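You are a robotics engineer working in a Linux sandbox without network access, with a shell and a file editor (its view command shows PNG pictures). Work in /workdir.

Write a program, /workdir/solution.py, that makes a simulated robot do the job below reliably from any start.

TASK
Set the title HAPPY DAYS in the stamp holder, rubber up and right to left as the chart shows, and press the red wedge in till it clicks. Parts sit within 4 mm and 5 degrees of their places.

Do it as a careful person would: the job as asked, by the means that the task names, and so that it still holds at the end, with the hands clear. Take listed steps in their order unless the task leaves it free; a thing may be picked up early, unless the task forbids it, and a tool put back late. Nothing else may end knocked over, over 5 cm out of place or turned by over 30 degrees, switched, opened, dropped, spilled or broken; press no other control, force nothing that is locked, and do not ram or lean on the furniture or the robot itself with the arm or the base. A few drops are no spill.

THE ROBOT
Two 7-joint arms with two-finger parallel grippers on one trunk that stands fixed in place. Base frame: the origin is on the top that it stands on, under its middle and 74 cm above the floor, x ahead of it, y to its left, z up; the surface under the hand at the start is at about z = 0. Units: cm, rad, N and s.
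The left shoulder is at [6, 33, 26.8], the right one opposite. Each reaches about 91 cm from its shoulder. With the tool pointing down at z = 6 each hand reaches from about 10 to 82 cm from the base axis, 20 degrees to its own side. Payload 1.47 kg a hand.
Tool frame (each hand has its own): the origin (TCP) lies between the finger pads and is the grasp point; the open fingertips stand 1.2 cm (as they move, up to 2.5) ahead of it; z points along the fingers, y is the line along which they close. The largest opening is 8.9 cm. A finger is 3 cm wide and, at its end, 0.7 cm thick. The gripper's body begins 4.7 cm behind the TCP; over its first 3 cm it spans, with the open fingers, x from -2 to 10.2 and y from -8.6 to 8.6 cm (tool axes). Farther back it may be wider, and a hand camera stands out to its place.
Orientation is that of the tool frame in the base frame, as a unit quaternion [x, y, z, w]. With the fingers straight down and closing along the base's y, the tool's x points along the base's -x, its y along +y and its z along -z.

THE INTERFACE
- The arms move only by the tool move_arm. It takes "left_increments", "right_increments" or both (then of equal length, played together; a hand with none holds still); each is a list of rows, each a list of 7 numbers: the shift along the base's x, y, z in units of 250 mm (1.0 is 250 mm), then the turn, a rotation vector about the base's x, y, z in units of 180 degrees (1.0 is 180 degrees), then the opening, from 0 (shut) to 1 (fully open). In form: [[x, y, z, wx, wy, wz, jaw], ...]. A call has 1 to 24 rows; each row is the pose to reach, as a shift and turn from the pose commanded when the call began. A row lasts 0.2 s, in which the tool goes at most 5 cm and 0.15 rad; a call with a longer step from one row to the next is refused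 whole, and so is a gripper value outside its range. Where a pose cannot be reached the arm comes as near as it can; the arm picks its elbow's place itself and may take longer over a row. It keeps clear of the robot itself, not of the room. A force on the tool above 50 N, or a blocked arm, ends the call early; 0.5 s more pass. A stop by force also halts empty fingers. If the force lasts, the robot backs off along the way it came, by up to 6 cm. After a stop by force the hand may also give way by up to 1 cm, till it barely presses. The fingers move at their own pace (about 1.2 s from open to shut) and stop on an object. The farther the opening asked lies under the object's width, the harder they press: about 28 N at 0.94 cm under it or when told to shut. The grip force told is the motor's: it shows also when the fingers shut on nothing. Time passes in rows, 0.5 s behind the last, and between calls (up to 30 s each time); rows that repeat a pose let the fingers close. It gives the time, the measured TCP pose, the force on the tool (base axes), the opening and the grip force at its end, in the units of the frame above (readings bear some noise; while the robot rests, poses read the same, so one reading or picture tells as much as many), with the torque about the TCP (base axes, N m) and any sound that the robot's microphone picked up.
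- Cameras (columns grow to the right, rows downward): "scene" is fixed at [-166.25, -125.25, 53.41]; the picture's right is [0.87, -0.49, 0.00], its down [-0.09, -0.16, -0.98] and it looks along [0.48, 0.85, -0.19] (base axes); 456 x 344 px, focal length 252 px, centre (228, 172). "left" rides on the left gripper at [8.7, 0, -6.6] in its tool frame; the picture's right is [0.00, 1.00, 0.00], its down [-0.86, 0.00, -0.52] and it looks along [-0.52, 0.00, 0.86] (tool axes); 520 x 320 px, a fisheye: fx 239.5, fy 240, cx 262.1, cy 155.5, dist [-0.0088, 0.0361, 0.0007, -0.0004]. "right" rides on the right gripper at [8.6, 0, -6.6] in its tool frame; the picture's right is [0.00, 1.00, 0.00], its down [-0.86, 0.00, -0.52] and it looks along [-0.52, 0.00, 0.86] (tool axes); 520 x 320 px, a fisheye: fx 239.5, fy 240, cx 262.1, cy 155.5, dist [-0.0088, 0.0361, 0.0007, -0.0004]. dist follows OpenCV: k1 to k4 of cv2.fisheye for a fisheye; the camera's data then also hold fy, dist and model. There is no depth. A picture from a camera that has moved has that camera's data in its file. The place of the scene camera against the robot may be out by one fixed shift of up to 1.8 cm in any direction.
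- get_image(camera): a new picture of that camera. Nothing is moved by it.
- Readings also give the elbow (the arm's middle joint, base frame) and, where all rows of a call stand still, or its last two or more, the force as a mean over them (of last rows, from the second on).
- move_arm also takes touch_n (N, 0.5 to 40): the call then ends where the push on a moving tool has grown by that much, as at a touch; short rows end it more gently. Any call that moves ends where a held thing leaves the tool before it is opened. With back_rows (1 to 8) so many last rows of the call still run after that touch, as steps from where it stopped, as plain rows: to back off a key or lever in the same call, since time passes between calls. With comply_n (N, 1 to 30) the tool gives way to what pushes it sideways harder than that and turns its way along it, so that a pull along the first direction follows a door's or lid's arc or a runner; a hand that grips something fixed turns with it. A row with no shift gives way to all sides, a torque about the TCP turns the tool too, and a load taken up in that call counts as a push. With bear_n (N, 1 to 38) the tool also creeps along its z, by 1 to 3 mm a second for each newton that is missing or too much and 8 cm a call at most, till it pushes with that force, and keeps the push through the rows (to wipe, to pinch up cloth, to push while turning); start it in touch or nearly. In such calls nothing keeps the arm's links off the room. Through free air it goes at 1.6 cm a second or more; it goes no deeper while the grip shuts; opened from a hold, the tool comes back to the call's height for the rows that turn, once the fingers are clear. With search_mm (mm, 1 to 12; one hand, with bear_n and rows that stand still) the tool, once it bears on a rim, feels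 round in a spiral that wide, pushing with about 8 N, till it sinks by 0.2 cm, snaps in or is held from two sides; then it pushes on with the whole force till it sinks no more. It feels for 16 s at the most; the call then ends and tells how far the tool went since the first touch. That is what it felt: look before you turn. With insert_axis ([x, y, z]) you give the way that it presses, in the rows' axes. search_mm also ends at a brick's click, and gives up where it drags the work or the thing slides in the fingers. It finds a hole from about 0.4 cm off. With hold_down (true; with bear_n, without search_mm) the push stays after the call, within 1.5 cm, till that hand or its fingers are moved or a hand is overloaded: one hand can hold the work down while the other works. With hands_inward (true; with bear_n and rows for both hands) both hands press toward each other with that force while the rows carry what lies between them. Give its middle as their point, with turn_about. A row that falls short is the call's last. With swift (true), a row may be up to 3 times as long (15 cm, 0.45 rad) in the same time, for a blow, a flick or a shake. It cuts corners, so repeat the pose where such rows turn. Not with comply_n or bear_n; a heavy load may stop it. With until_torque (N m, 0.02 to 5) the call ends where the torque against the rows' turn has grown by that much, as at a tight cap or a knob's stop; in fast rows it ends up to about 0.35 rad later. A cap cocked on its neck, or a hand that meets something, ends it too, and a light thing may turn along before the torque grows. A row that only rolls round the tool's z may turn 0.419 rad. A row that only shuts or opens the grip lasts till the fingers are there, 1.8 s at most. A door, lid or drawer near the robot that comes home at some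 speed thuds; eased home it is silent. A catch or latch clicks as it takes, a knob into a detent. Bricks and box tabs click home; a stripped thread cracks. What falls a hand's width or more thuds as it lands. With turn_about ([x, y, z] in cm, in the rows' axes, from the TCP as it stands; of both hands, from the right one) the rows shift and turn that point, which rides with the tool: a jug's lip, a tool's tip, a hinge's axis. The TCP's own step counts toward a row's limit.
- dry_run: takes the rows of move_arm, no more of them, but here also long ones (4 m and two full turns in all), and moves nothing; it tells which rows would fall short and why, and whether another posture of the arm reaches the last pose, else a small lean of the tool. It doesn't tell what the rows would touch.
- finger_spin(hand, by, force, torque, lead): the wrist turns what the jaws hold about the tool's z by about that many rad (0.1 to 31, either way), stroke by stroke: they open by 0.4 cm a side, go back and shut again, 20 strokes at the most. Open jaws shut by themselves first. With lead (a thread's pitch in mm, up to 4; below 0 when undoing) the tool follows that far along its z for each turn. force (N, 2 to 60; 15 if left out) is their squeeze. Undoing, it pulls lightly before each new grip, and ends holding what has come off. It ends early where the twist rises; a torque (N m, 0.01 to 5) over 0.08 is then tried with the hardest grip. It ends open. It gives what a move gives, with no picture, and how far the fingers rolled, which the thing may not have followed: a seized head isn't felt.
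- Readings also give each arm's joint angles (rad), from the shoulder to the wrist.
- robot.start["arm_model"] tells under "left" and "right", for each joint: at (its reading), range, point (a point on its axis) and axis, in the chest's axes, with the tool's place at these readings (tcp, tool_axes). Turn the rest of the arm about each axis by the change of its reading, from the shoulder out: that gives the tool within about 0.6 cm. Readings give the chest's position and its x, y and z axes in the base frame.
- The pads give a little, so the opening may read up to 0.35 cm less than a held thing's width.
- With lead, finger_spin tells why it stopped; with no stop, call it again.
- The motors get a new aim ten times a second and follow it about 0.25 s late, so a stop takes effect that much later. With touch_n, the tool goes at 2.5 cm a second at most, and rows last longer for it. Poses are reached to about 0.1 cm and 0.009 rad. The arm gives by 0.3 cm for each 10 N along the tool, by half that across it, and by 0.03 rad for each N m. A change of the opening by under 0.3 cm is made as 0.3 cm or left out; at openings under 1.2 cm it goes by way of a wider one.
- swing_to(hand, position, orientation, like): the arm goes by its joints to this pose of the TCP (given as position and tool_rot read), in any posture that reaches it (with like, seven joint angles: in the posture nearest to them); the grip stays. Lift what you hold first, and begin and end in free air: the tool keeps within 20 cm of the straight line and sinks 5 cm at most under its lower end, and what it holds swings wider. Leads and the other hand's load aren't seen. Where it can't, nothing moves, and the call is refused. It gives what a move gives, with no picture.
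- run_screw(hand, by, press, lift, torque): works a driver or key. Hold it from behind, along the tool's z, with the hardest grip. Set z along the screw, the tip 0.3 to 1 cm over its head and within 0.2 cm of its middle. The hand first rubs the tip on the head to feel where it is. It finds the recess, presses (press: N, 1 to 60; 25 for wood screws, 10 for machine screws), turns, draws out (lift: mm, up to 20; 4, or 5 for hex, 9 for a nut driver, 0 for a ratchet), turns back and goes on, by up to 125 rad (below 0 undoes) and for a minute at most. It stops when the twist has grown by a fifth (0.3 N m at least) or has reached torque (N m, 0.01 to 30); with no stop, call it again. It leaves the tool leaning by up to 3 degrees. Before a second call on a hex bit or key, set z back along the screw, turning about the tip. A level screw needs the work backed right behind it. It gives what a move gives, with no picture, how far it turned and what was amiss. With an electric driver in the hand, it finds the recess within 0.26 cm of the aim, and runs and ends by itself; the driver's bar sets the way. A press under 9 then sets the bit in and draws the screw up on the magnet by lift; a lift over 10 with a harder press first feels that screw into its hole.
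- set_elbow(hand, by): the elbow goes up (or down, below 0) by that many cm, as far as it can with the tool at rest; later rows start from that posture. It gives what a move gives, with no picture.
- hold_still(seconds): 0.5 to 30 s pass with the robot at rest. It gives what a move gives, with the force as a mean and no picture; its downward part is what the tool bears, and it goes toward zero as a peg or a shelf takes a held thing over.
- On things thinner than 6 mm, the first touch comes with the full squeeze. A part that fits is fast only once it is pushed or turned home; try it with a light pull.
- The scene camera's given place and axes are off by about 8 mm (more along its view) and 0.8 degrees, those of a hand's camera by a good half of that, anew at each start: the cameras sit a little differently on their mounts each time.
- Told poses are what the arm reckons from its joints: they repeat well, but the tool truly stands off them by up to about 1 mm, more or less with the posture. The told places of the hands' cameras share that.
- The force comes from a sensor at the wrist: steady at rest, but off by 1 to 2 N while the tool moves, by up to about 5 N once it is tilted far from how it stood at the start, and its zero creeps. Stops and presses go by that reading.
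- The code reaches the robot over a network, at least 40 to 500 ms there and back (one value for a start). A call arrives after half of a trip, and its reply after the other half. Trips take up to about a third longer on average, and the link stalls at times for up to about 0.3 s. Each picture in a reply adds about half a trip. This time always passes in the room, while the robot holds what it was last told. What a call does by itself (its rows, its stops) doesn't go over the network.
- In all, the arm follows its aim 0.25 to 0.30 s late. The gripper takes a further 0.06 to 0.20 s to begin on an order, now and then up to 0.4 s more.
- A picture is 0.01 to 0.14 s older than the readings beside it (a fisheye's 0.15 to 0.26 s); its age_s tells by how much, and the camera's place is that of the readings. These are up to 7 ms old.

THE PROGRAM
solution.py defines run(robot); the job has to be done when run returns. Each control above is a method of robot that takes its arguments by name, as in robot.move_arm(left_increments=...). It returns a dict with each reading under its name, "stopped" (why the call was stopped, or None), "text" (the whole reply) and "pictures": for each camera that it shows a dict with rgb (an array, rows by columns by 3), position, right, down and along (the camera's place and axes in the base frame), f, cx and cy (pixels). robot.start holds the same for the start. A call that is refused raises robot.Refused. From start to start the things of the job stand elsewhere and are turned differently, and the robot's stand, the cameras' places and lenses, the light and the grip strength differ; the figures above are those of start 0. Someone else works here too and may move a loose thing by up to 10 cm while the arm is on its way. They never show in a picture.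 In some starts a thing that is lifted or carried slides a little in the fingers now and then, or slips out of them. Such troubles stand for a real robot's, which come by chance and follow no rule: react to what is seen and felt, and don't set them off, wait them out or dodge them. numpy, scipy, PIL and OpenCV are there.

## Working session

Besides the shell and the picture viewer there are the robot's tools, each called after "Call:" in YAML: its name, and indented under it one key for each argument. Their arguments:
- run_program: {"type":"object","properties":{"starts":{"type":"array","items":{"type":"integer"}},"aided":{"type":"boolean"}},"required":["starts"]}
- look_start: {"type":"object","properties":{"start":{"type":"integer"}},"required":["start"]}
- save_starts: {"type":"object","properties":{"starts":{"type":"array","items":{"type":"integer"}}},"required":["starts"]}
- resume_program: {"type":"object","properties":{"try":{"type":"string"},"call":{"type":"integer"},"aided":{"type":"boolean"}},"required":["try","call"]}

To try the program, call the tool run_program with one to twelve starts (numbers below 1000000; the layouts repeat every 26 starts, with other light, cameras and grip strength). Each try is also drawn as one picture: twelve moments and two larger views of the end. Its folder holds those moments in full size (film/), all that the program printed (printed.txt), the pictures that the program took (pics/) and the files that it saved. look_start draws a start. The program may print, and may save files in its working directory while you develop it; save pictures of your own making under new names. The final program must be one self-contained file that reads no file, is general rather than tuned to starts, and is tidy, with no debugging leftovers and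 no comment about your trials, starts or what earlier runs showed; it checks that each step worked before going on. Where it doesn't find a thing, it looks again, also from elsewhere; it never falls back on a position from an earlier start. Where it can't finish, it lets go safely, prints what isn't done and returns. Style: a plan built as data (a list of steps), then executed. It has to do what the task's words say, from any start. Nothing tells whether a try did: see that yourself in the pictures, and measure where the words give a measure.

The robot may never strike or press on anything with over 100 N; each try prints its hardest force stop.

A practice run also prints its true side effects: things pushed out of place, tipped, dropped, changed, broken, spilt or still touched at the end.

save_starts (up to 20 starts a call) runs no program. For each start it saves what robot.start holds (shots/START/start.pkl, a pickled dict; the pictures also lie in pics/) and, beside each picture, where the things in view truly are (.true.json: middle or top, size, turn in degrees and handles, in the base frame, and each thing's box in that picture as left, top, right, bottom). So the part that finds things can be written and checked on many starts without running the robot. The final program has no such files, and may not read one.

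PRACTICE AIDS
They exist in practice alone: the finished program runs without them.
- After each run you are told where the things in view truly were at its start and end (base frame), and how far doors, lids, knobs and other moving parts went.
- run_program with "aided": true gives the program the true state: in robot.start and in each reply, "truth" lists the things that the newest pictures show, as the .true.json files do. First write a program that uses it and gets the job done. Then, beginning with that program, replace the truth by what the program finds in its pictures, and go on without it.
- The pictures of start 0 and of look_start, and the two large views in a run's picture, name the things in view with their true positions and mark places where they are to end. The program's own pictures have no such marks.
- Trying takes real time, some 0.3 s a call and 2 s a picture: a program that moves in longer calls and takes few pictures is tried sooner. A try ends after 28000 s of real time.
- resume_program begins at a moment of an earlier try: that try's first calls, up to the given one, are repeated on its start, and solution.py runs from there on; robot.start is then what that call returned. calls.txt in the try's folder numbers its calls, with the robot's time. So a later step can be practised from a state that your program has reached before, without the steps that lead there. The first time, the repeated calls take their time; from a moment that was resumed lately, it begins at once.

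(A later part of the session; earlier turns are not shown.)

```bash
cd /workdir && cat src/e_scene.py
```

```text
# ------------------------------------------------------ finding the stamps

LEVELS = (0.0, MAT_Z)


def letter_tracks(views, within):
    """Sightings (view, letter, pose, score) of upright stamps, grouped by stamp."""
    def gap(a, b):
        return min(np.linalg.norm(slid_to(a[0], a[2], z)[:3, 3] - slid_to(b[0], b[2], z)[:3, 3])
                   for z in np.add(LEVELS, STAMP[2] / 2))

    tracks = []
    seen = [(view, *hit) for view in views for hit in spot_letters(view, MAT_Z + STAMP[2] - 0.4)]
    for hit in sorted(seen, key=lambda hit: -hit[3]):
        same = [track for track in tracks if track[0][1] == hit[1] and gap(track[0], hit) < within]
        if not same:
            tracks.append([hit])
        elif all(hit[0] is not other[0] for other in same[0]):
            same[0].append(hit)
    return tracks


def fit_mounts(views):
    """How each camera truly sits on its hand, from stamps seen from many sides; None if too few show."""
    tracks = [track for track in letter_tracks(views, 1.7) if len(track) >= 3]
    levels = np.add(LEVELS, STAMP[2] / 2 + FACE_Z)
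    places = np.array([track[0][2][:3, 3] + FACE_Z * UP for track in tracks])
    seen = []
    for view in views:
        hits = [(k, hit[2][:3, 3] + FACE_Z * UP) for k, track in enumerate(tracks) for hit in track if hit[0] is view]
        if hits:
            seen.append((view, [k for k, _ in hits], view.project(np.array([p for _, p in hits]))))
    if any(sum(len(ks) >= 2 for view, ks, _ in seen if view.hand == hand) < 4 for hand in HANDS):
        return None

    def mounts(x):
        return {hand: pose(m[:3], rotvec(np.radians(m[3:]))) for hand, m in zip(HANDS, x[:12].reshape(2, 6))}

    def misses(x, heights, firm):
        mount, at = mounts(x), x[12:].reshape(-1, 3)
        off = [(view.project(at[ks], view.told @ mount[view.hand]) - pixels).ravel() / 0.5 for view, ks, pixels in seen]
        return np.concatenate(off + [x[:12] / 0.7, (at[:, 2] - heights) / firm])

    x = solve(lambda x: misses(x, levels[1], 1.0), np.r_[np.zeros(12), places.ravel()])
    heights = levels[np.abs(x[14::3, None] - levels).argmin(1)]
    x = solve(lambda x: misses(x, heights, 0.04), x)
    LAST['x']=x; LAST['res']=misses(x, heights, 0.04); LAST['tracks']=tracks  #DEV
    return mounts(x)


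# ---------------------------------------------------- finding the fixtures

@lru_cache(maxsize=None)
def fixture_edges(name):
    if name == "board":
        return Edges(box_lines((-41.8, -16.3, -1), (41.8, 16.3, 0), top_only=True), 2.0)
    lines = [line for box in FIXTURES[name] for line in box_lines(*box, top_only=True)]
    if name == "chart":
        frame, half = CHART_CARD
        lines += [(*apply(frame, line[:2]), UP, UP) for line in box_lines(-half, half, top_only=True)]
    return Edges(lines, 0.6)


def find_fixtures(views):
    """Poses of the board and of what stands on it, from where the green mat shows; None if one is missing."""
    plan = Plan((-5, -75), (75, 75), 0.2)
    ground = plan.at(MAT_Z)
    green, count = np.zeros((2, *ground.shape[:2]), np.float32)
    for view in views:
        seen = view.sees(ground) & (np.linalg.norm(plan.xy - view.eye[:2], axis=2) < 1.5 * view.eye[2])
        green += seen * view.sample(view.green, ground)
        count += seen
    green /= np.maximum(count, 1)
    patches = ndimage.label(cv2.morphologyEx(green, cv2.MORPH_OPEN, plan.disc(1.0)) > 0.5)[0]
    sizes = np.bincount(patches.ravel(), minlength=2)[1:]
    if sizes.max() * plan.step ** 2 < 1000:
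        return None
    box = cv2.boxPoints(cv2.minAreaRect(plan.xy[patches == 1 + sizes.argmax()].astype(np.float32)))
    side = max(box[1] - box[0], box[2] - box[1], key=np.linalg.norm)
    board = pose((*box.mean(0), MAT_Z), turn("z", heading(-side * np.sign(side[1]))))

    def fitted(name, start):
        return comb(lambda p: fixture_edges(name).score(views, p), start, 0.8, 0.2, (-1.0, 0.0, 1.0))

    found = {"board": fitted("board", board)[0]}
    local = Plan(*FIXTURES["board"][0], plan.step)
    places = apply(found["board"], local.at(0))
    covered = 1 - ndimage.map_coordinates(green, np.moveaxis((places[..., :2] - plan.low) / plan.step, -1, 0), order=1)
    for name in ("holder", "chart", "stand"):
        inner = np.round(np.ptp(np.reshape(FIXTURES[name], (-1, 3)), axis=0)[:2] / plan.step).astype(int) | 1
        sums = [ndimage.uniform_filter(covered, size, mode="constant", cval=0.7) * size.prod() for size in (inner, inner + 12)]
        contrast = sums[0] / inner.prod() - (sums[1] - sums[0]) / ((inner + 12).prod() - inner.prod())
        fits = [fitted(name, pose(places[peak], found["board"][:3, :3])) for peak in local.peaks(contrast, 0.7 * contrast.max(), 3)[:4]]
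        if not fits:
            return None
        found[name] = max(fits, key=lambda fit: fit[1])[0]
    return found


# ------------------------------------------------------- finding the parts

ATTITUDES = (np.eye(3), turn("x", 90), turn("y", 90))
LINE_YAWS = np.arange(0, 180, 10)


def floors(fixtures, point):
    """The heights on which something near a point may rest."""
    def inside(name, half):
        return float((half - np.abs(apply(inv(fixtures[name]), point)[:2])).min())

    on_board = inside("board", FIXTURES["board"][0][1][:2])
    levels = [(0.0, on_board < 1.5), (MAT_Z, on_board > -1.5), (FLOOR_Z, inside("holder", CHANNEL_HALF) > -1.2),
              (MAT_Z + 0.4, inside("stand", (2, 1.8)) > -0.5)]
    return [z for z, near in levels if near]


def resting(size, point, rot, floor):
    return pose((point[0], point[1], floor + np.abs(rot[2]) @ size / 2), rot)


def nearest_views(views, point, most):
    ball = point + corners((-1, -1, -0.7), (1, 1, 0.7))
    return sorted((view for view in views if view.sees(ball).mean() > 0.8), key=lambda view: np.linalg.norm(view.eye - point))[:most]


def stamp_score(views, letter, t):
    """A score for poses near t from a stamp's rubber and edges."""
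    sights, near = RUBBER.sights(views, t), nearest_views(views, t[:3, 3], 4)
    return lambda poses: RUBBER.score(sights, letter, poses) + 0.6 * STAMP_EDGES.score(near, poses)


def lead_of(views, part):
    """How much better a stamp's letter fits as the stamp is thought to stand than after a half turn."""
    score = partial(RUBBER.score, RUBBER.sights(views, part.pose), part.name)
    t = polish(score, part.pose, flat_moves(0.08, 3), 4)[0]
    fits = [polish(score, way, flat_moves(0.04, 2))[1] for way in (t, t @ HALF_TURN)]
    return fits[0] - fits[1]


def read_stamp(views, t):
    """The letter that best explains a block's face: (match, lead over the next letter, letter, pose)."""
    sights, readings = RUBBER.sights(views, t), []
    for way in (t, t @ HALF_TURN):
        poses = nudged(way, lattice(*[np.linspace(-0.2, 0.2, 5)] * 2, [0], [0], [0], [0]))
        readings += [(RUBBER.match(sights, letter, poses), letter, way) for letter in LETTERS]
    match, letter, way = max(readings, key=lambda reading: reading[0])
    return match, match - max(reading[0] for reading in readings if reading[1] != letter), letter, way


def upright_stamps(views, fixtures):
    found = []
    for track in letter_tracks(views, 0.9):
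        view, letter, t, _ = track[0]
        starts = {floor: slid_to(view, t, floor + STAMP[2] / 2) for floor in (*LEVELS, FLOOR_Z)}
        t = best(polish(stamp_score(views, letter, start), start, flat_moves(0.06, 3), 4)
                 for floor, start in starts.items() if floor in floors(fixtures, start[:3, 3]))[0]
        if t is None or overlaps(Part(letter, t), fixture_solids(fixtures), 0.4):
            continue
        outline = STAMP_EDGES.score(nearest_views(views, t[:3, 3] + UP, 4), t[None])[0]
        match, _, letter, t = read_stamp(views, t)
        LAST.setdefault('up', []).append((letter, t, match, outline, len(track)))  #DEV
        if match > 0.78 and outline > 0.2 and match + outline > 1.1:
            part = Part(letter, t)
            part.add_lead(lead_of(views, part))
            part.checked = part.lead > 0.015
            found.append((match + outline, part))
    return thinned(found)


def overlaps(part, solids, by=0.22):
    core = apply(part.pose, lattice(*[np.linspace(-1, 1, 6)] * 3) * (part.size / 2 - by))
    return distances(core, solids, 0.5).min() < 0


def thinned(scored, kept=()):
    """Parts by falling score, without those that would overlap a better or a kept one."""
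    parts = list(kept)
    for _, part in sorted(scored, key=lambda pair: -pair[0]):
        if not overlaps(part, [other.solid for other in parts]):
            parts.append(part)
    return parts[len(kept):]


def laid_out(views, fixtures, plan, height, layer):
    """Points at a height over what they would rest on, and a layer of the pictures there as a mean over the views."""
    on_board = (np.abs(apply(inv(fixtures["board"]), plan.at(0))[..., :2]) < FIXTURES["board"][0][1][:2]).all(2)
    in_holder = (np.abs(apply(inv(fixtures["holder"]), plan.at(0))[..., :2]) < CHANNEL_HALF + 0.4).all(2)
    points = plan.at(height + np.where(in_holder, FLOOR_Z, MAT_Z * on_board))
    total, count = 0.0, 1e-4
    for view in views:
        reach = np.linalg.norm(points - view.eye, axis=2).astype(np.float32)
        weight = (view.sees(points) & (reach < 1.8 * view.eye[2])) / reach ** 2
        total, count = total + weight * layer(view, points), count + weight
    return points, total / count


def leaning(score, t):
    """A resting pose, or a tilted one near it where that scores clearly better; with its score."""
    free, value = polish(score, t, free_moves(0.08, 4), 10)
    tilted = (t[2, :3] @ free[2, :3]) < np.cos(np.radians(6))
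    return best([(t, score(t[None])[0]), (free, tilted * value / 1.15)])


def block_score(views, poses):
    """How much each pose looks like a stamp's block: edges where it has them, and no mat or metal inside."""
    inside = carry(poses, corners(-0.3 * STAMP, 0.3 * STAMP))
    wooden = np.mean([view.sample(view.warm, inside) for view in views], axis=(0, 2))
    return STAMP_EDGES.score(views, poses) * np.minimum(1, 1.15 * wooden)


def stands_out(score, t):
    """What a score loses when the pose slides along the level axis of its own that costs least."""
    slides = [sign * 0.7 * t[:3, axis] for axis in np.argsort(np.abs(t[2, :3]))[:2] for sign in (1, -1)]
    return score(t[None])[0] - score(np.array([shifted(t, by) for by in slides])).reshape(2, 2).mean(1).max()


def blotchiness(views, t):
    """How much the brightness varies over the plainer half of a block's upper face."""
    top = np.abs(t[2, :3]).argmax()
    face = lattice(*[[np.sign(t[2, k]) / 2] if k == top else np.linspace(-0.34, 0.34, 7) for k in range(3)]) * STAMP
    halves = [face] if top == 2 else [face[sign * face[:, 2] > 0.2] for sign in (1, -1)]
    return min(np.median([np.log(view.sample(view.red, apply(t, half)) + 8).std() for view in views]) for half in halves)


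def end_pinkness(views, t):
    """How much redder, against yellow, a block's rubber end is than its wood."""
    end = apply(t, lattice((-0.5, 0, 0.5), (-0.8, -0.4, 0, 0.4, 0.8), [FACE_Z]))
    top = t[2, :3] * (np.abs(t[2, :3]) @ STAMP / 2)
    wood = apply(t, top + lattice([0], [0], (-0.9, -0.6, -0.3, 0.0, 0.3, 0.6, 0.9)))
    total, count = 0.0, 15.0
    for view, weight, _ in RUBBER.sights(views, t):
        hue = [np.median(np.log(view.sample(view.smooth, at) + 3) @ (1, -2, 1)) for at in (end, wood)]
        total, count = total + weight * np.clip((hue[0] - hue[1] - 0.06) / 0.12, -1, 1), count + weight
    return total / count


def fallen_stamp(views, t):
    """A block as a part: its rubber end by colour and print, its letter where that can be read."""
    ends = (t, t @ END_FOR_END)
    pink = [end_pinkness(views, end) for end in ends]
    t = ends[np.argmax(pink)]
    match, lead, letter, way = read_stamp(views, t)
    LAST.setdefault('read',[]).append((np.round(pink,2).tolist(),letter,round(match,2),round(lead,2)))  #DEV
    if match > 0.8 and lead > 0.04:
        return Part(letter, way)
    return Part("?", t, np.ptp(pink) > 0.6)


def line_strengths(view, points):
    """How strongly a view shows a line through each point of a plan, for each of LINE_YAWS."""
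    image = np.log(view.sample(view.smooth, points) + 8)
    gx, gy = (cv2.Scharr(image, -1, *order) / 32 for order in ((0, 1), (1, 0)))
    even, odd = (gy * gy - gx * gx).sum(2), -2 * (gx * gy).sum(2)
    twice = np.radians(2 * LINE_YAWS, dtype=np.float32)[:, None, None]
    strength = np.sqrt(np.maximum(even * np.cos(twice) + odd * np.sin(twice) - 0.7 * np.hypot(even, odd), 0))
    return strength / (strength + 0.06)


def block_guesses(views, fixtures, plan):
    """Poses at which the outline of a block's upper face shows, with wood inside: (strength, pose)."""
    span = np.arange(-2.4, 2.41, plan.step)
    for rot in ATTITUDES:
        size = np.abs(rot) @ STAMP
        points, lines = laid_out(views, fixtures, plan, size[2], line_strengths)
        wooden = laid_out(views, fixtures, plan, size[2], lambda view, at: view.sample(view.warm, at))[1]
        outlines = np.ones_like(lines)
        for (k, yaw), axis in itertools.product(enumerate(LINE_YAWS), (0, 1)):
            off = np.abs(lattice(span, span) @ turn("z", yaw)[:2, :2]) - size[:2] / 2
            sides = ((off[:, axis] < -0.1) * np.maximum(plan.step - np.abs(off[:, 1 - axis]), 0)).reshape(len(span), -1)
            outlines[k] *= cv2.filter2D(lines[(k + axis * len(lines) // 2) % len(lines)], -1, sides / sides.sum())
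        strength = np.sqrt(outlines.max(0).clip(0)) * cv2.blur(wooden, plan.disc(1.5).shape) ** 2
        for peak in plan.peaks(strength, 0.2, 0.7):
            yaw = LINE_YAWS[outlines[:, peak[0], peak[1]].argmax()]
            yield strength[peak], pose(points[peak] - size[2] / 2 * UP, turn("z", yaw) @ rot)


def fallen_stamps(views, fixtures, known, plan):
    """Blocks of a stamp's size besides the known parts."""
    solids, found = fixture_solids(fixtures) + [part.solid for part in known], []
    guesses = [(g, t) for g, t in sorted(block_guesses(views, fixtures, plan), key=lambda guess: -guess[0])
               if not overlaps(Part("?", t), solids, 0.4)]
    for n, (g, t) in enumerate(guesses[:30]):
        near = nearest_views(views, t[:3, 3], 4)
        if len(near) >= 2:
            score = partial(block_score, near)
            t, value = comb(score, t, 0.3, 0.15, (-6.0, 0.0, 6.0))
            LAST.setdefault('fall',[]).append((t,value,stands_out(score, t),blotchiness(near,t),g,n))  #DEV
            if value > 0.3 and stands_out(score, t) > 0.08 + 2 * max(0.01, blotchiness(near, t) - 0.02):
                found.append((value, fallen_stamp(views, leaning(score, t)[0])))
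    return thinned([(value, part) for value, part in found if not overlaps(part, solids)])


def wedge_score(views):
    return lambda poses: WEDGE_EDGES.red_outline(views, poses) + WEDGE_EDGES.score(views, poses)


def wedge_top_score(view, poses):
    top = carry(poses, lattice((-0.3, 0.3), (-0.8, 0, 0.8), [WEDGE[2] / 2]))
    return WEDGE_TOP.score([view], poses) * view.sample(view.crimson, top).mean(1)


def find_wedge(views, fixtures, plan):
    """The wedge in a list, or an empty list."""
    points, hints = laid_out(views, fixtures, plan, 1.2, lambda view, at: cv2.blur(view.sample(view.crimson, at), plan.disc(1.0).shape))
    hints[(np.abs(apply(inv(fixtures["holder"]), points)[..., :2] - (-10.6, 0)) < (1.1, 2.6)).all(2)] = 0
    rots, fits = [way for rot in ATTITUDES for way in (rot, rot @ END_FOR_END[:3, :3])], []
    for peak in plan.peaks(hints, 0.4, 2.0)[:3]:
        near = nearest_views(views, points[peak], 4)
        if len(near) >= 2:
            score = wedge_score(near)
            for rot, floor in itertools.product(rots, floors(fixtures, points[peak])):
                start = resting(WEDGE, points[peak], rot, floor)
                fits.append(leaning(score, comb(score, start, 1.0, 0.25, np.arange(0, 180, 12), 3)[0]))
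    fits = [fit for fit in fits if not overlaps(Part("wedge", fit[0]), fixture_solids(fixtures))]
    t, value = best(fits)
    LAST['wedge']=[round(float(f[1]),2) for f in fits]  #DEV
    if value < 0.7:
        return []
    rival = max([fit[1] for fit in fits if fit[0][:3, 2] @ t[:3, 2] < 0.7], default=0)
    return [Part("wedge", t, value - rival > 0.03)]


def confirmed(view, part):
    """The pose of a resting part if one view shows it about where it is thought to be, else None."""
    lettered = part.upright and part.name in OUTLINES
    if lettered:
        sights = RUBBER.sights([view], part.pose)
        score, least = partial(RUBBER.score, sights, part.name), 0.78
    elif part.name == "wedge":
        score, least = (partial(wedge_top_score, view), 0.3) if part.upright else (wedge_score([view]), 0.7)
    else:
        score, least = partial(block_score, [view]), 0.25
    t, value = comb(score, part.pose, 0.45, 0.15, (-6.0, 0.0, 6.0))
    log("confirm", part.name, round(value, 2), quiet=True)  #DEV
    if value < least or lettered and read_stamp([view], t)[2] != part.name:
        return None
    return t


def held_pose(view, part):
    """Where a part sits between the fingers, given that it can only have sunk and swivelled there."""
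    t = part.pose
    if part.name == "wedge":
        score = wedge_score([view])
    else:
        sights = RUBBER.sights([view], t, masked=False)

        def score(poses):
            return RUBBER.score(sights, part.name, poses) + 0.7 * STAMP_EDGES.score([view], poses)

    across = view.tool[:3, 1]
    twists = np.array([(*-UP, 0, 0, 0), (*across, 0, 0, 0), (0, 0, 0, *np.radians(across))])
    poses = nudged(t, lattice(np.arange(-0.6, 1.3, 0.08), (-0.1, 0, 0.1), np.arange(-30, 31, 5)) @ twists)
    near, far = (polish(score, start, twists * [[0.06], [0.04], [2]]) for start in (t, poses[score(poses).argmax()]))
    t, value = far if far[1] > near[1] + 0.1 else near
    return shifted(t, across * (across @ (part.at - t[:3, 3]))), value
```

```bash
cd /workdir && cat src/a_geo.py src/c_shapes.py
```

```text
import contextlib
import itertools
from collections import Counter
from dataclasses import dataclass, replace
from functools import cached_property, lru_cache, partial

import cv2
import numpy as np
from scipy import ndimage
from scipy.optimize import least_squares
from scipy.spatial.transform import Rotation

TITLE = "HAPPY*DAYS"
ROW = (*TITLE, "wedge")
HANDS = ("left", "right")
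OTHER = {"left": "right", "right": "left"}
UP = np.array([0.0, 0.0, 1.0])


# ---------------------------------------------------------------- geometry

def turn(axis, degrees):
    return Rotation.from_euler(axis, degrees, degrees=True).as_matrix()


def rotvec(w):
    return cv2.Rodrigues(np.asarray(w, float))[0]


def angle_of(rot):
    return Rotation.from_matrix(rot).as_rotvec()


def pose(position=(0, 0, 0), rot=np.eye(3)):
    out = np.eye(4)
    out[:3, :3], out[:3, 3] = rot, position
    return out


def inv(t):
    return pose(-t[:3, :3].T @ t[:3, 3], t[:3, :3].T)


def apply(t, points):
    return np.asarray(points, float) @ t[:3, :3].T + t[:3, 3]


def shifted(t, by):
    return pose(t[:3, 3] + by, t[:3, :3])


def heading(v):
    return float(np.degrees(np.arctan2(v[1], v[0])))


def unit(v):
    return v / np.maximum(np.linalg.norm(v, axis=-1, keepdims=True), 1e-12)


def tool_rot(yaw, pitch=0.0):
    """Fingers down, the camera looking toward yaw; pitch raises the camera's side."""
    return turn("z", yaw) @ np.diag([-1.0, 1.0, -1.0]) @ turn("y", pitch)


def tipped_up(rot, side):
    """A turn tipped by the least angle that makes one of its own directions point up."""
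    now = rot @ side
    return rotvec(unit(np.cross(now, UP)) * np.arccos(np.clip(now[2], -1, 1))) @ rot


def squared(rot):
    axis = np.abs(rot[2]).argmax()
    return tipped_up(rot, np.eye(3)[axis] * np.sign(rot[2, axis]))


def corners(low, high):
    return np.array(list(itertools.product(*zip(low, high))), float)


def carry(poses, points):
    """Points (n, 3) under each of the poses (k, 4, 4): (k, n, 3)."""
    return points @ poses[:, :3, :3].transpose(0, 2, 1) + poses[:, None, :3, 3]


def nudged(t, twists):
    """A pose under each twist: a shift and a turn about its own origin, in base axes."""
    out = np.repeat(t[None], len(twists), 0)
    out[:, :3, :3] = Rotation.from_rotvec(twists[:, 3:]).as_matrix() @ t[:3, :3]
    out[:, :3, 3] += twists[:, :3]
    return out


def free_moves(cm, degrees):
    return np.diag([cm] * 3 + [np.radians(degrees)] * 3)


def flat_moves(cm, degrees):
    return free_moves(cm, degrees)[[0, 1, 5]]


def lattice(*axes):
    return np.stack(np.meshgrid(*axes, indexing="ij"), -1).reshape(-1, len(axes))


def polish(score, start, moves, rounds=7):
    """Climb a score of poses from start along the given twists; gives the pose and its score."""
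    n = len(moves)
    probes = lattice(*[(0.0, -1.0, 1.0)] * n)
    probes = probes[np.abs(probes).sum(1) <= 2]
    i, j = np.triu_indices(n)
    solver = np.linalg.pinv(np.c_[probes, probes[:, i] * probes[:, j], np.ones(len(probes))])
    here, size, best = start, 1.0, (start, -np.inf)
    for _ in range(rounds):
        poses = nudged(here, size * probes @ moves)
        values = score(poses)
        top = int(np.argmax(values))
        if values[top] > best[1]:
            best = poses[top], float(values[top])
        terms = solver @ values
        curve = np.zeros((n, n))
        curve[i, j] = terms[n:-1]
        curve += curve.T
        here = best[0]
        if np.linalg.eigvalsh(curve)[-1] < -1e-9 and values[top] >= best[1]:
            step = -np.linalg.solve(curve, terms[:n])
            length = np.abs(step).max()
            here = nudged(poses[0], (size * step * min(1.0, 2.0 / (length + 1e-9)) @ moves)[None])[0]
            size *= 0.5 if length < 1 else 1.0
        elif top == 0 or values[top] < best[1]:
            size *= 0.5
        if size < 0.1:
            break
    return best


def best(fits):
    return max(fits, key=lambda fit: fit[1], default=(None, -np.inf))


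def comb(score, start, reach, step, yaws, tries=1):
    """The best of level shifts and turns of a pose, after polishing the most promising ones."""
    span = np.arange(-reach, reach + 1e-6, step)
    poses = nudged(start, lattice(span, span, [0], [0], [0], np.radians(yaws)))
    moves = flat_moves(step / 2, (yaws[1] - yaws[0]) / 3)
    return best(polish(score, t, moves, 5) for t in poses[np.argsort(-score(poses))[:tries]])


def apart(a, b):
    """The level distance between two points."""
    return float(np.hypot(a[0] - b[0], a[1] - b[1]))


def pierced(eye, points, frame, half):
    """Which lines of sight from an eye to points pass through a box."""
    back = inv(frame)
    start = apply(back, eye)
    run = apply(back, points) - start + 1e-9
    a, b = (-half - start) / run, (half - start) / run
    return np.maximum(np.minimum(a, b).max(-1), 0) < np.minimum(np.maximum(a, b).min(-1), 1)


def solve(misses, start, step=0.01):
    """Least squares that shrugs off outliers."""
    def slopes(x):
        here = misses(x)
        return np.array([(misses(x + d) - here) / step for d in np.eye(len(x)) * step]).T

    rough = least_squares(misses, start, slopes, loss="soft_l1", max_nfev=15).x
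    return least_squares(misses, rough, slopes, loss="cauchy", max_nfev=15).x



# ------------------------------------------------------------ known shapes
# A thing's own frame: x along the row toward its start, y toward the letters' heads, z up.
# Parts have their origin in the middle, fixtures on the mat under their middle.

STAMP = np.array([1.8, 2.4, 3.3])
WEDGE = np.array([1.2, 2.3, 3.1])
WEDGE_PROFILE = ((0.3, -1.52), (0.55, -0.4), (0.55, 1.52), (-0.55, 1.52), (-0.55, -0.4), (-0.3, -1.52))
FACE_Z = 1.6
MAT_Z, FLOOR_Z, RAIL_Z = 1.4, 2.55, 4.0
CHANNEL_HALF = np.array([9.75, 1.28])
HALF_TURN, END_FOR_END = pose(rot=turn("z", 180)), pose(rot=turn("x", 180))

OPEN = 8.9
PAD_HALF = 1.5
CAMERA_AT = np.array([8.65, 0.0, -6.6])
CAMERA_ALONG = np.array([-0.517, 0.0, 0.856])


def both_sides(axis, *boxes):
    """Boxes (low, high) together with their mirror images along an axis."""
    flip = np.where(np.arange(3) == axis, -1, 1)
    return [np.sort(np.multiply(box, sign), 0) for sign in (1, flip) for box in boxes]


FIXTURES = {
    "board": [((-42, -16.5, -MAT_Z), (42, 16.5, 0))],
    "holder": both_sides(0, ((9.75, -2.05, 0), (10.95, 2.05, 2.6)), ((8.9, -2.9, 0), (11.8, 2.9, 0.9)))
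    + both_sides(1, ((-9.75, 1.3, 0), (9.75, 1.78, 2.6)), ((-2, 2.1, 0), (2, 2.9, 0.9)))
    + [((-9.75, -1.3, 0), (9.75, 1.3, FLOOR_Z - MAT_Z))],
    "chart": [((-16, -4.2, 0), (16, 4.2, 0.5))],
    "stand": [((-2, -1.8, 0), (2, 1.8, 0.4))] + both_sides(0, ((0.65, -1.4, 0), (1.25, 1.4, 1.8))),
}
CHART_CARD = pose((0, 0.09, 6.55), turn("x", 60.5)), np.array([16, 6.95, 0.2])


def tip_ahead(opening):
    """How far the fingertips stand ahead of the TCP: they ride on links 5.5 cm long."""
    return float(np.sqrt(5.5 ** 2 - (opening / 2 - 0.9) ** 2) - 3.0)


def finger_boxes(opening):
    """Tip, blade, knuckle and link of both fingers as (low, high) corners in the tool frame."""
    pad, tip = opening / 2, tip_ahead(opening)
    return both_sides(1, ((-1.5, pad, tip - 0.8), (1.5, pad + 0.72, tip)),
                      ((-1.6, pad, tip - 4.0), (1.6, pad + 1.4, tip - 0.8)),
                      ((-1.7, pad, tip - 5.4), (1.7, pad + 2.4, tip - 4.0)),
                      ((-1.9, 1.0, tip - 8.5), (1.9, pad + 3.8, tip - 5.4)))


def solid(t, low, high):
    """A box in the frame t as (its own frame, half its size)."""
    return t @ pose(np.add(low, high) / 2), np.subtract(high, low) / 2


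def fixture_solids(fixtures):
    card = fixtures["chart"] @ CHART_CARD[0], CHART_CARD[1]
    return [card] + [solid(t, *box) for name, t in fixtures.items() for box in FIXTURES[name]]


def distances(points, solids, most=2.0):
    """How far each point is outside the nearest box, up to most; below 0 inside."""
    out = np.full(len(points), most)
    low, high = points.min(0) - most, points.max(0) + most
    for frame, half in solids:
        reach = np.abs(frame[:3, :3]) @ half
        if (frame[:3, 3] + reach > low).all() and (frame[:3, 3] - reach < high).all():
            beyond = np.abs(frame[:3, :3].T @ (points - frame[:3, 3]).T) - half[:, None]
            out = np.minimum(out, np.sqrt((np.maximum(beyond, 0) ** 2).sum(0)) + np.minimum(beyond.max(0), 0))
    return out


@dataclass(eq=False)
class Part:
    """A stamp, named by its letter or "?", or the wedge."""

    name: str
    pose: np.ndarray
    sure: bool = True  # it is known which end is its top
    checked: bool = False  # it has been seen well enough to be gripped
    lead: float = 0.0  # how much better its letter has fitted this way round than after a half turn

    @property
    def size(self):
        return WEDGE if self.name == "wedge" else STAMP

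    @property
    def at(self):
        return self.pose[:3, 3]

    @property
    def solid(self):
        return self.pose, self.size / 2

    @property
    def corners(self):
        return apply(self.pose, corners(-self.size / 2, self.size / 2))

    @property
    def upright(self):
        return self.pose[2, 2] > 0.85

    def add_lead(self, lead):
        """Weigh one more sighting of its way round, and turn the pose if the sum speaks against it."""
        total = self.lead + lead
        self.pose, self.lead = self.pose if total >= 0 else self.pose @ HALF_TURN, abs(total)
```

```bash
cd /workdir && cat src/d_view.py
```

```text
# ---------------------------------------------------------------- pictures

class View:
    """One picture of a hand camera, with the place that it was taken from."""

    def __init__(self, picture, hand, tool, opening, mount=None):
        self.hand, self.tool, self.opening = hand, tool, opening
        self.rgb = np.asarray(picture["rgb"], np.float32)
        self.focal = np.array([picture["f"], picture.get("fy", picture["f"])], np.float32)
        self.centre = np.array([picture["cx"], picture["cy"]], np.float32)
        self.dist = [float(k) for k in picture["dist"]] if picture.get("model") == "fisheye" else None
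        axes = np.array([picture["right"], picture["down"], picture["along"]]).T
        self.told = pose(picture["position"], Rotation.from_matrix(axes).as_matrix())
        self.screens = []
        self.remount(mount)

    def remount(self, mount):
        """Use a correction of the camera's told place, and mask the gripper out."""
        self.camera = self.told if mount is None else self.told @ mount
        self.eye = self.camera[:3, 3]
        hidden = np.zeros(self.rgb.shape[:2], np.uint8)
        for low, high in finger_boxes(self.opening):
            outline = cv2.convexHull(self.project(apply(self.tool, corners(low, high))))
            cv2.fillConvexPoly(hidden, np.round(outline).astype(np.int32), 1)
        grow = 25 if mount is None else 5
        hidden = cv2.dilate(hidden, np.ones((grow, grow), np.uint8))
        hidden[-16:] = 1
        if self.dist:
            rows, cols = np.indices(hidden.shape)
            hidden[np.hypot(cols - self.centre[0], rows - self.centre[1]) > 1.06 * self.focal[0]] = 1
        self.clear = 1 - hidden.astype(np.float32)

    def project(self, points, camera=None):
        camera = self.camera if camera is None else camera
        local = ((points - camera[:3, 3]) @ camera[:3, :3]).astype(np.float32)
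        if self.dist is None:
            scale = 1 / np.maximum(local[..., 2], 1e-3)
        else:
            radius = np.sqrt(local[..., 0] ** 2 + local[..., 1] ** 2) + 1e-9
            angle = np.arctan2(radius, local[..., 2])
            a2, k = angle * angle, self.dist
            scale = angle * (1 + a2 * (k[0] + a2 * (k[1] + a2 * (k[2] + a2 * k[3])))) / radius
            scale = np.where(angle < 1.5, scale, 9 / radius)
        return local[..., :2] * scale[..., None] * self.focal + self.centre

    def sample(self, image, points):
        pixels = self.project(points)
        flat = pixels.reshape(-1, pixels.shape[-2], 2)
        return cv2.remap(image, flat, None, cv2.INTER_LINEAR).reshape(pixels.shape[:-1] + image.shape[2:])

    def sees(self, points):
        seen = self.sample(self.clear, points) > 0.99
        for frame, half in self.screens:
            seen &= ~pierced(self.eye, points, frame, half)
        return seen

    def zoom(self, point, direction):
        """Pixels for each cm along a direction at a point."""
        ends = self.project(np.array([point - 0.5 * direction, point + 0.5 * direction]))
        return float(np.linalg.norm(ends[1] - ends[0])) + 1e-6

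    @cached_property
    def red(self):
        return cv2.GaussianBlur(self.rgb[..., 0], (0, 0), 0.6)

    @cached_property
    def smooth(self):
        return cv2.GaussianBlur(self.rgb, (0, 0), 0.8)

    @cached_property
    def green(self):
        """1 where the mat shows, 0 elsewhere."""
        r, g, _ = cv2.split(self.smooth)
        return np.clip((g - r) / (g + r + 10) * 12, 0, 1)

    @cached_property
    def crimson(self):
        """1 on the red of the wedge and of the holder's end."""
        r, g, b = cv2.split(self.smooth)
        return np.clip(((r + b - 2 * g) / (r + g + 10) - 0.12) / 0.16, 0, 1) * (r > 1.1 * b)

    @cached_property
    def warm(self):
        """1 on wood and rubber, 0 on the mat and on grey or white things."""
        r, g, b = cv2.split(self.smooth)
        return np.clip((r - np.minimum(g, b)) / (r + 10) * 8, 0, 1) * (1 - self.green)

    @cached_property
    def slopes(self):
        """Products of the colour gradients (xx, xy, yy), without the mat's grid lines."""
        opened = cv2.morphologyEx(self.smooth, cv2.MORPH_OPEN, np.ones((5, 5), np.uint8))
        mat = cv2.erode(self.green, np.ones((3, 3), np.uint8))[..., None]
        image = np.sqrt(self.smooth + mat * (opened - self.smooth) + 4)
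        level = cv2.blur(image, (7, 7)).mean(2, keepdims=True) * (1 + 2 * mat)
        gx, gy = (cv2.Scharr(image, -1, *order) / (16 * level) for order in ((1, 0), (0, 1)))
        return np.dstack([(gx * gx).sum(2), (gx * gy).sum(2), (gy * gy).sum(2)])


class Plan:
    """A level grid over the bench onto which pictures are laid; rows go along x, columns along y."""

    def __init__(self, low, high, step):
        self.low, self.step = np.array(low[:2], float), step
        self.xy = np.stack(np.meshgrid(np.arange(low[0], high[0], step), np.arange(low[1], high[1], step),
                                       indexing="ij"), -1)

    def at(self, z):
        return np.dstack([self.xy, np.broadcast_to(z, self.xy.shape[:2])])

    def disc(self, cm):
        size = 2 * int(round(cm / self.step / 2)) + 1
        return cv2.getStructuringElement(cv2.MORPH_ELLIPSE, (size, size))

    def peaks(self, values, least, apart):
        found = np.argwhere((values >= cv2.dilate(values, self.disc(2 * apart))) & (values > least))
        return [tuple(p) for p in found[np.argsort(-values[tuple(found.T)])]]


class Edges:
    """Sample points on straight edges of a shape, each with the normals of its two faces."""

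    def __init__(self, lines, spacing):
        rows = [(a + (b - a) * (k + 0.5) / n, unit(b - a), first, second)
                for a, b, first, second in np.array(lines, float)
                for n in [max(3, int(np.linalg.norm(b - a) / spacing))] for k in range(n)]
        self.points, self.tangents, self.first, self.second = np.array(rows).transpose(1, 0, 2)

    def traces(self, views, poses):
        """For each view: the samples' pixels, their normals in the picture, weights and faces in sight."""
        points, ahead = carry(poses, self.points), carry(poses, self.points + 0.2 * self.tangents)
        for view in views:
            eye = np.einsum("kji,kj->ki", poses[:, :3, :3], view.eye - poses[:, :3, 3])
            faces = sum((eye @ side.T > (self.points * side).sum(1)).astype(np.int8) for side in (self.first, self.second))
            pixels = view.project(points)
            run = view.project(ahead) - pixels
            length = np.sqrt(run[..., 0] ** 2 + run[..., 1] ** 2) + 1e-6
            weight = length * (cv2.remap(view.clear, pixels, None, cv2.INTER_LINEAR) > 0.99)
            yield view, pixels, np.dstack([run[..., 1] / length, -run[..., 0] / length]), weight, faces

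    def score(self, views, poses):
        """The mean strength (0 to 1) of the picture's edges along these, for each pose."""
        total, count = np.zeros(len(poses)), np.full(len(poses), 1e-6)
        for view, pixels, normals, weight, faces in self.traces(views, poses):
            nx, ny = normals[..., 0], normals[..., 1]
            xx, xy, yy = cv2.split(cv2.remap(view.slopes, pixels, None, cv2.INTER_LINEAR))
            across = np.sqrt(np.maximum(xx * nx * nx + 2 * xy * nx * ny + yy * ny * ny, 0))
            strength = np.maximum(across - np.sqrt(np.maximum(xx + yy - across ** 2, 0)), 0)
            total += (weight * (faces > 0) * strength / (strength + 0.15)).sum(1)
            count += (weight * (faces > 0)).sum(1)
        return total / count

    def red_outline(self, views, poses, width=1.5):
        """How far (0 to 1) the picture is red just inside the shape's outline and not outside it."""
        total, count = np.zeros(len(poses)), np.full(len(poses), 1e-6)
        for view, pixels, normals, weight, faces in self.traces(views, poses):
            middle = view.project(poses[:, None, :3, 3])
            out = np.float32(width) * normals * np.sign(((pixels - middle) * normals).sum(2, keepdims=True))
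            inner, outer = (cv2.remap(view.crimson, at, None, cv2.INTER_LINEAR) for at in (pixels - out, pixels + out))
            total += (weight * (faces == 1) * (inner - outer)).sum(1)
            count += (weight * (faces == 1)).sum(1)
        return total / count


def box_lines(low, high, top_only=False):
    """The edges of a box as (start, end, normal, normal)."""
    lines, ends, axes = [], np.array([low, high], float), np.eye(3)
    for along, (a, b) in enumerate(((1, 2), (0, 2), (0, 1))):
        for side_a, side_b in itertools.product((0, 1), repeat=2):
            if not top_only or (b == 2 and side_b):
                line = ends.copy()
                line[:, a], line[:, b] = ends[side_a, a], ends[side_b, b]
                lines.append((*line, axes[a] * (2 * side_a - 1), axes[b] * (2 * side_b - 1)))
    return lines


def prism_lines(profile, half):
    """The edges of a prism along y over an anticlockwise profile of (x, z) corners."""
    ring = np.insert(np.array(profile, float), 1, 0, axis=1)
    ahead, across = np.roll(ring, -1, 0), np.array([0.0, 1.0, 0.0])
    normals = unit(np.cross(across, ahead - ring))
    return ([(a - half * across, a + half * across, n, m) for a, n, m in zip(ring, normals, np.roll(normals, 1, 0))]
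            + [(a + s * half * across, b + s * half * across, n, s * across) for a, b, n in zip(ring, ahead, normals) for s in (-1, 1)])


STAMP_EDGES = Edges(box_lines(-STAMP / 2, (0.9, 1.2, 1.52)), 0.45)
WEDGE_EDGES = Edges(prism_lines(WEDGE_PROFILE, 1.13), 0.3)
WEDGE_TOP = Edges(box_lines((-0.55, -1.13, 0), (0.55, 1.13, 1.6), top_only=True), 0.2)


# ----------------------------------------------------------------- letters

LETTERS = list(OUTLINES)
INK_PX = 40


@lru_cache(maxsize=None)
def ink(letter):
    """The inked part of a rubber face on a canvas 4 cm square; rows go along x, columns along y."""
    canvas = np.zeros((16 * INK_PX, 16 * INK_PX), np.uint8)
    loops = [np.array(loop.split(), float).reshape(-1, 2)[:, ::-1] / 100 for loop in OUTLINES[letter].split("/")]
    cv2.fillPoly(canvas, [np.round((loop + 2) * 4 * INK_PX - 0.5).astype(np.int32) for loop in loops], 1)
    return cv2.resize(canvas.astype(np.float32), None, fx=0.25, fy=0.25, interpolation=cv2.INTER_AREA)


def ink_at(letter, xy, blur):
    soft = ndimage.gaussian_filter(ink(letter), np.multiply(blur, INK_PX))
    return ndimage.map_coordinates(soft, np.moveaxis((xy + 2) * INK_PX - 0.5, -1, 0), order=1)


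class Rubber:
    """A stamp's lettered face, compared with pictures by correlation."""

    def __init__(self):
        self.points = lattice(np.arange(-0.75, 0.76, 0.1), np.arange(-1.05, 1.06, 0.1), [FACE_Z])
        self.shading = np.linalg.qr(self.points)[0]

    def plain(self, values):
        return unit(values - values @ self.shading @ self.shading.T)

    @lru_cache(maxsize=None)
    def template(self, letter, blur):
        return self.plain(-ink_at(letter, self.points[:, :2], blur))

    def sight(self, view, t, masked):
        """How a view shows the face of a stamp at t: (view, weight, blur), or None."""
        middle = apply(t, FACE_Z * UP)
        if unit(view.eye - middle) @ t[:3, 2] < 0.3 or masked and view.sees(apply(t, self.points)).mean() < 0.95:
            return None
        zoom = np.array([view.zoom(middle, t[:3, k]) for k in (0, 1)])
        if zoom.min() < 3.0:
            return None
        return view, float(zoom.prod()), tuple(np.round(np.hypot(1.0 / zoom, 0.03) * 50) / 50)

    def sights(self, views, t, masked=True):
        found = filter(None, (self.sight(view, t, masked) for view in views))
        return sorted(found, key=lambda sight: -sight[1])[:4]

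    def score(self, sights, letter, poses):
        points = carry(poses, self.points)
        total = sum(weight * self.plain(view.sample(view.red, points)) @ self.template(letter, blur)
                    for view, weight, blur in sights)
        return total / sum(sight[1] for sight in sights) if sights else np.zeros(len(poses))

    def match(self, sights, letter, poses):
        """The score where each view takes the pose that suits it, since views never agree exactly."""
        total = sum(sight[1] * self.score([sight], letter, poses).max() for sight in sights)
        return float(total / sum(sight[1] for sight in sights)) if sights else 0.0


RUBBER = Rubber()
BANK_STEP, BANK_HALF, BANK_YAWS = 0.125, 11, np.arange(0, 360, 10)


@lru_cache(maxsize=None)
def letter_bank():
    """Every letter at every turn as filters for a plan, with the face's outline at each turn."""
    span = np.arange(-BANK_HALF, BANK_HALF + 1) * BANK_STEP
    local = np.array([lattice(span, span) @ turn("z", yaw)[:2, :2] for yaw in BANK_YAWS])
    inside = (np.abs(local) < (0.78, 1.08)).all(2).astype(np.float32)
    filters = np.array([-ink_at(letter, local, (0.11, 0.11)) * inside for letter in LETTERS])
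    filters -= inside * filters.sum(2, keepdims=True) / inside.sum(1, keepdims=True)
    return unit(filters).astype(np.float32), inside


def rubbery(sight, letter, t):
    """Whether a face has the colours of dark ink on pink rubber, unlike wood, shadow or red print."""
    view, _, blur = sight
    colours, shade = view.sample(view.smooth, apply(t, RUBBER.points)) + 1, RUBBER.template(letter, blur)
    pad = np.log(colours[shade >= np.percentile(shade, 70)].mean(0))
    dark = np.log(colours[shade <= np.percentile(shade, 15)].mean(0))
    drop = pad - dark
    return bool(pad @ (1, -2, 1) > -0.02 and dark @ (1, -2, 1) > 0.1 and drop[0] > max(0.2, 0.72 * drop[1]))


def spot_letters(view, height):
    """Rubber faces that look up in one view, taken to lie at a height: (letter, pose, score)."""
    reach = min(1.25 * (view.eye[2] - height), 34.0)
    plan = Plan(view.eye - reach, view.eye + reach, BANK_STEP)
    pixels = view.project(plan.at(height))
    r, g, _ = cv2.split(cv2.remap(view.smooth, pixels, None, cv2.INTER_LINEAR))
    red = cv2.remap(view.red, pixels, None, cv2.INTER_LINEAR)
    usable = cv2.erode(cv2.remap(view.clear, pixels, None, cv2.INTER_LINEAR), plan.disc(1.5)) > 0.99
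    strokes = 1 - (r + 4) / (cv2.morphologyEx(r, cv2.MORPH_CLOSE, plan.disc(1.2)) + 4)
    strokes = cv2.GaussianBlur(strokes * (r > 0.85 * g), (0, 0), 0.45 / BANK_STEP)
    usable &= cv2.GaussianBlur(r - 1.04 * g, (0, 0), 0.4 / BANK_STEP) > 0
    filters, inside = letter_bank()
    slack, side, found = 4, 2 * BANK_HALF + 1, []
    padded = np.pad(red, BANK_HALF + slack, mode="edge")
    for i, j in plan.peaks(strokes * usable, 0.07, 0.9)[:70]:
        window = padded[i:i + side + 2 * slack, j:j + side + 2 * slack]
        cuts = np.lib.stride_tricks.sliding_window_view(window - window.mean(), (side, side)).reshape(-1, side * side).T
        spread = inside @ cuts ** 2 - (inside @ cuts) ** 2 / inside.sum(1, keepdims=True)
        match = filters @ cuts / np.sqrt(np.maximum(spread, 1.0))
        letter, yaw, cut = np.unravel_index(np.argmax(match), match.shape)
        if match[letter, yaw, cut] > 0.72:
            xy = plan.xy[i, j] + (np.array(divmod(cut, 2 * slack + 1)) - slack) * BANK_STEP
            t = pose((*xy, height - FACE_Z), turn("z", BANK_YAWS[yaw]))
            sights = RUBBER.sights([view], t)
            if sights:
                t, value = polish(lambda p: RUBBER.score(sights, LETTERS[letter], p), t, flat_moves(0.06, 4), 3)
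                if value > 0.78 and rubbery(sights[0], LETTERS[letter], t):
                    found.append((LETTERS[letter], t, value))
    return found


def slid_to(view, t, z):
    """The stamp's pose with its middle at height z and its face on the same line of sight."""
    face = t[:3, 3] + FACE_Z * UP
    return shifted(t, (face - view.eye) * (z - t[2, 3]) / (face[2] - view.eye[2]))
```

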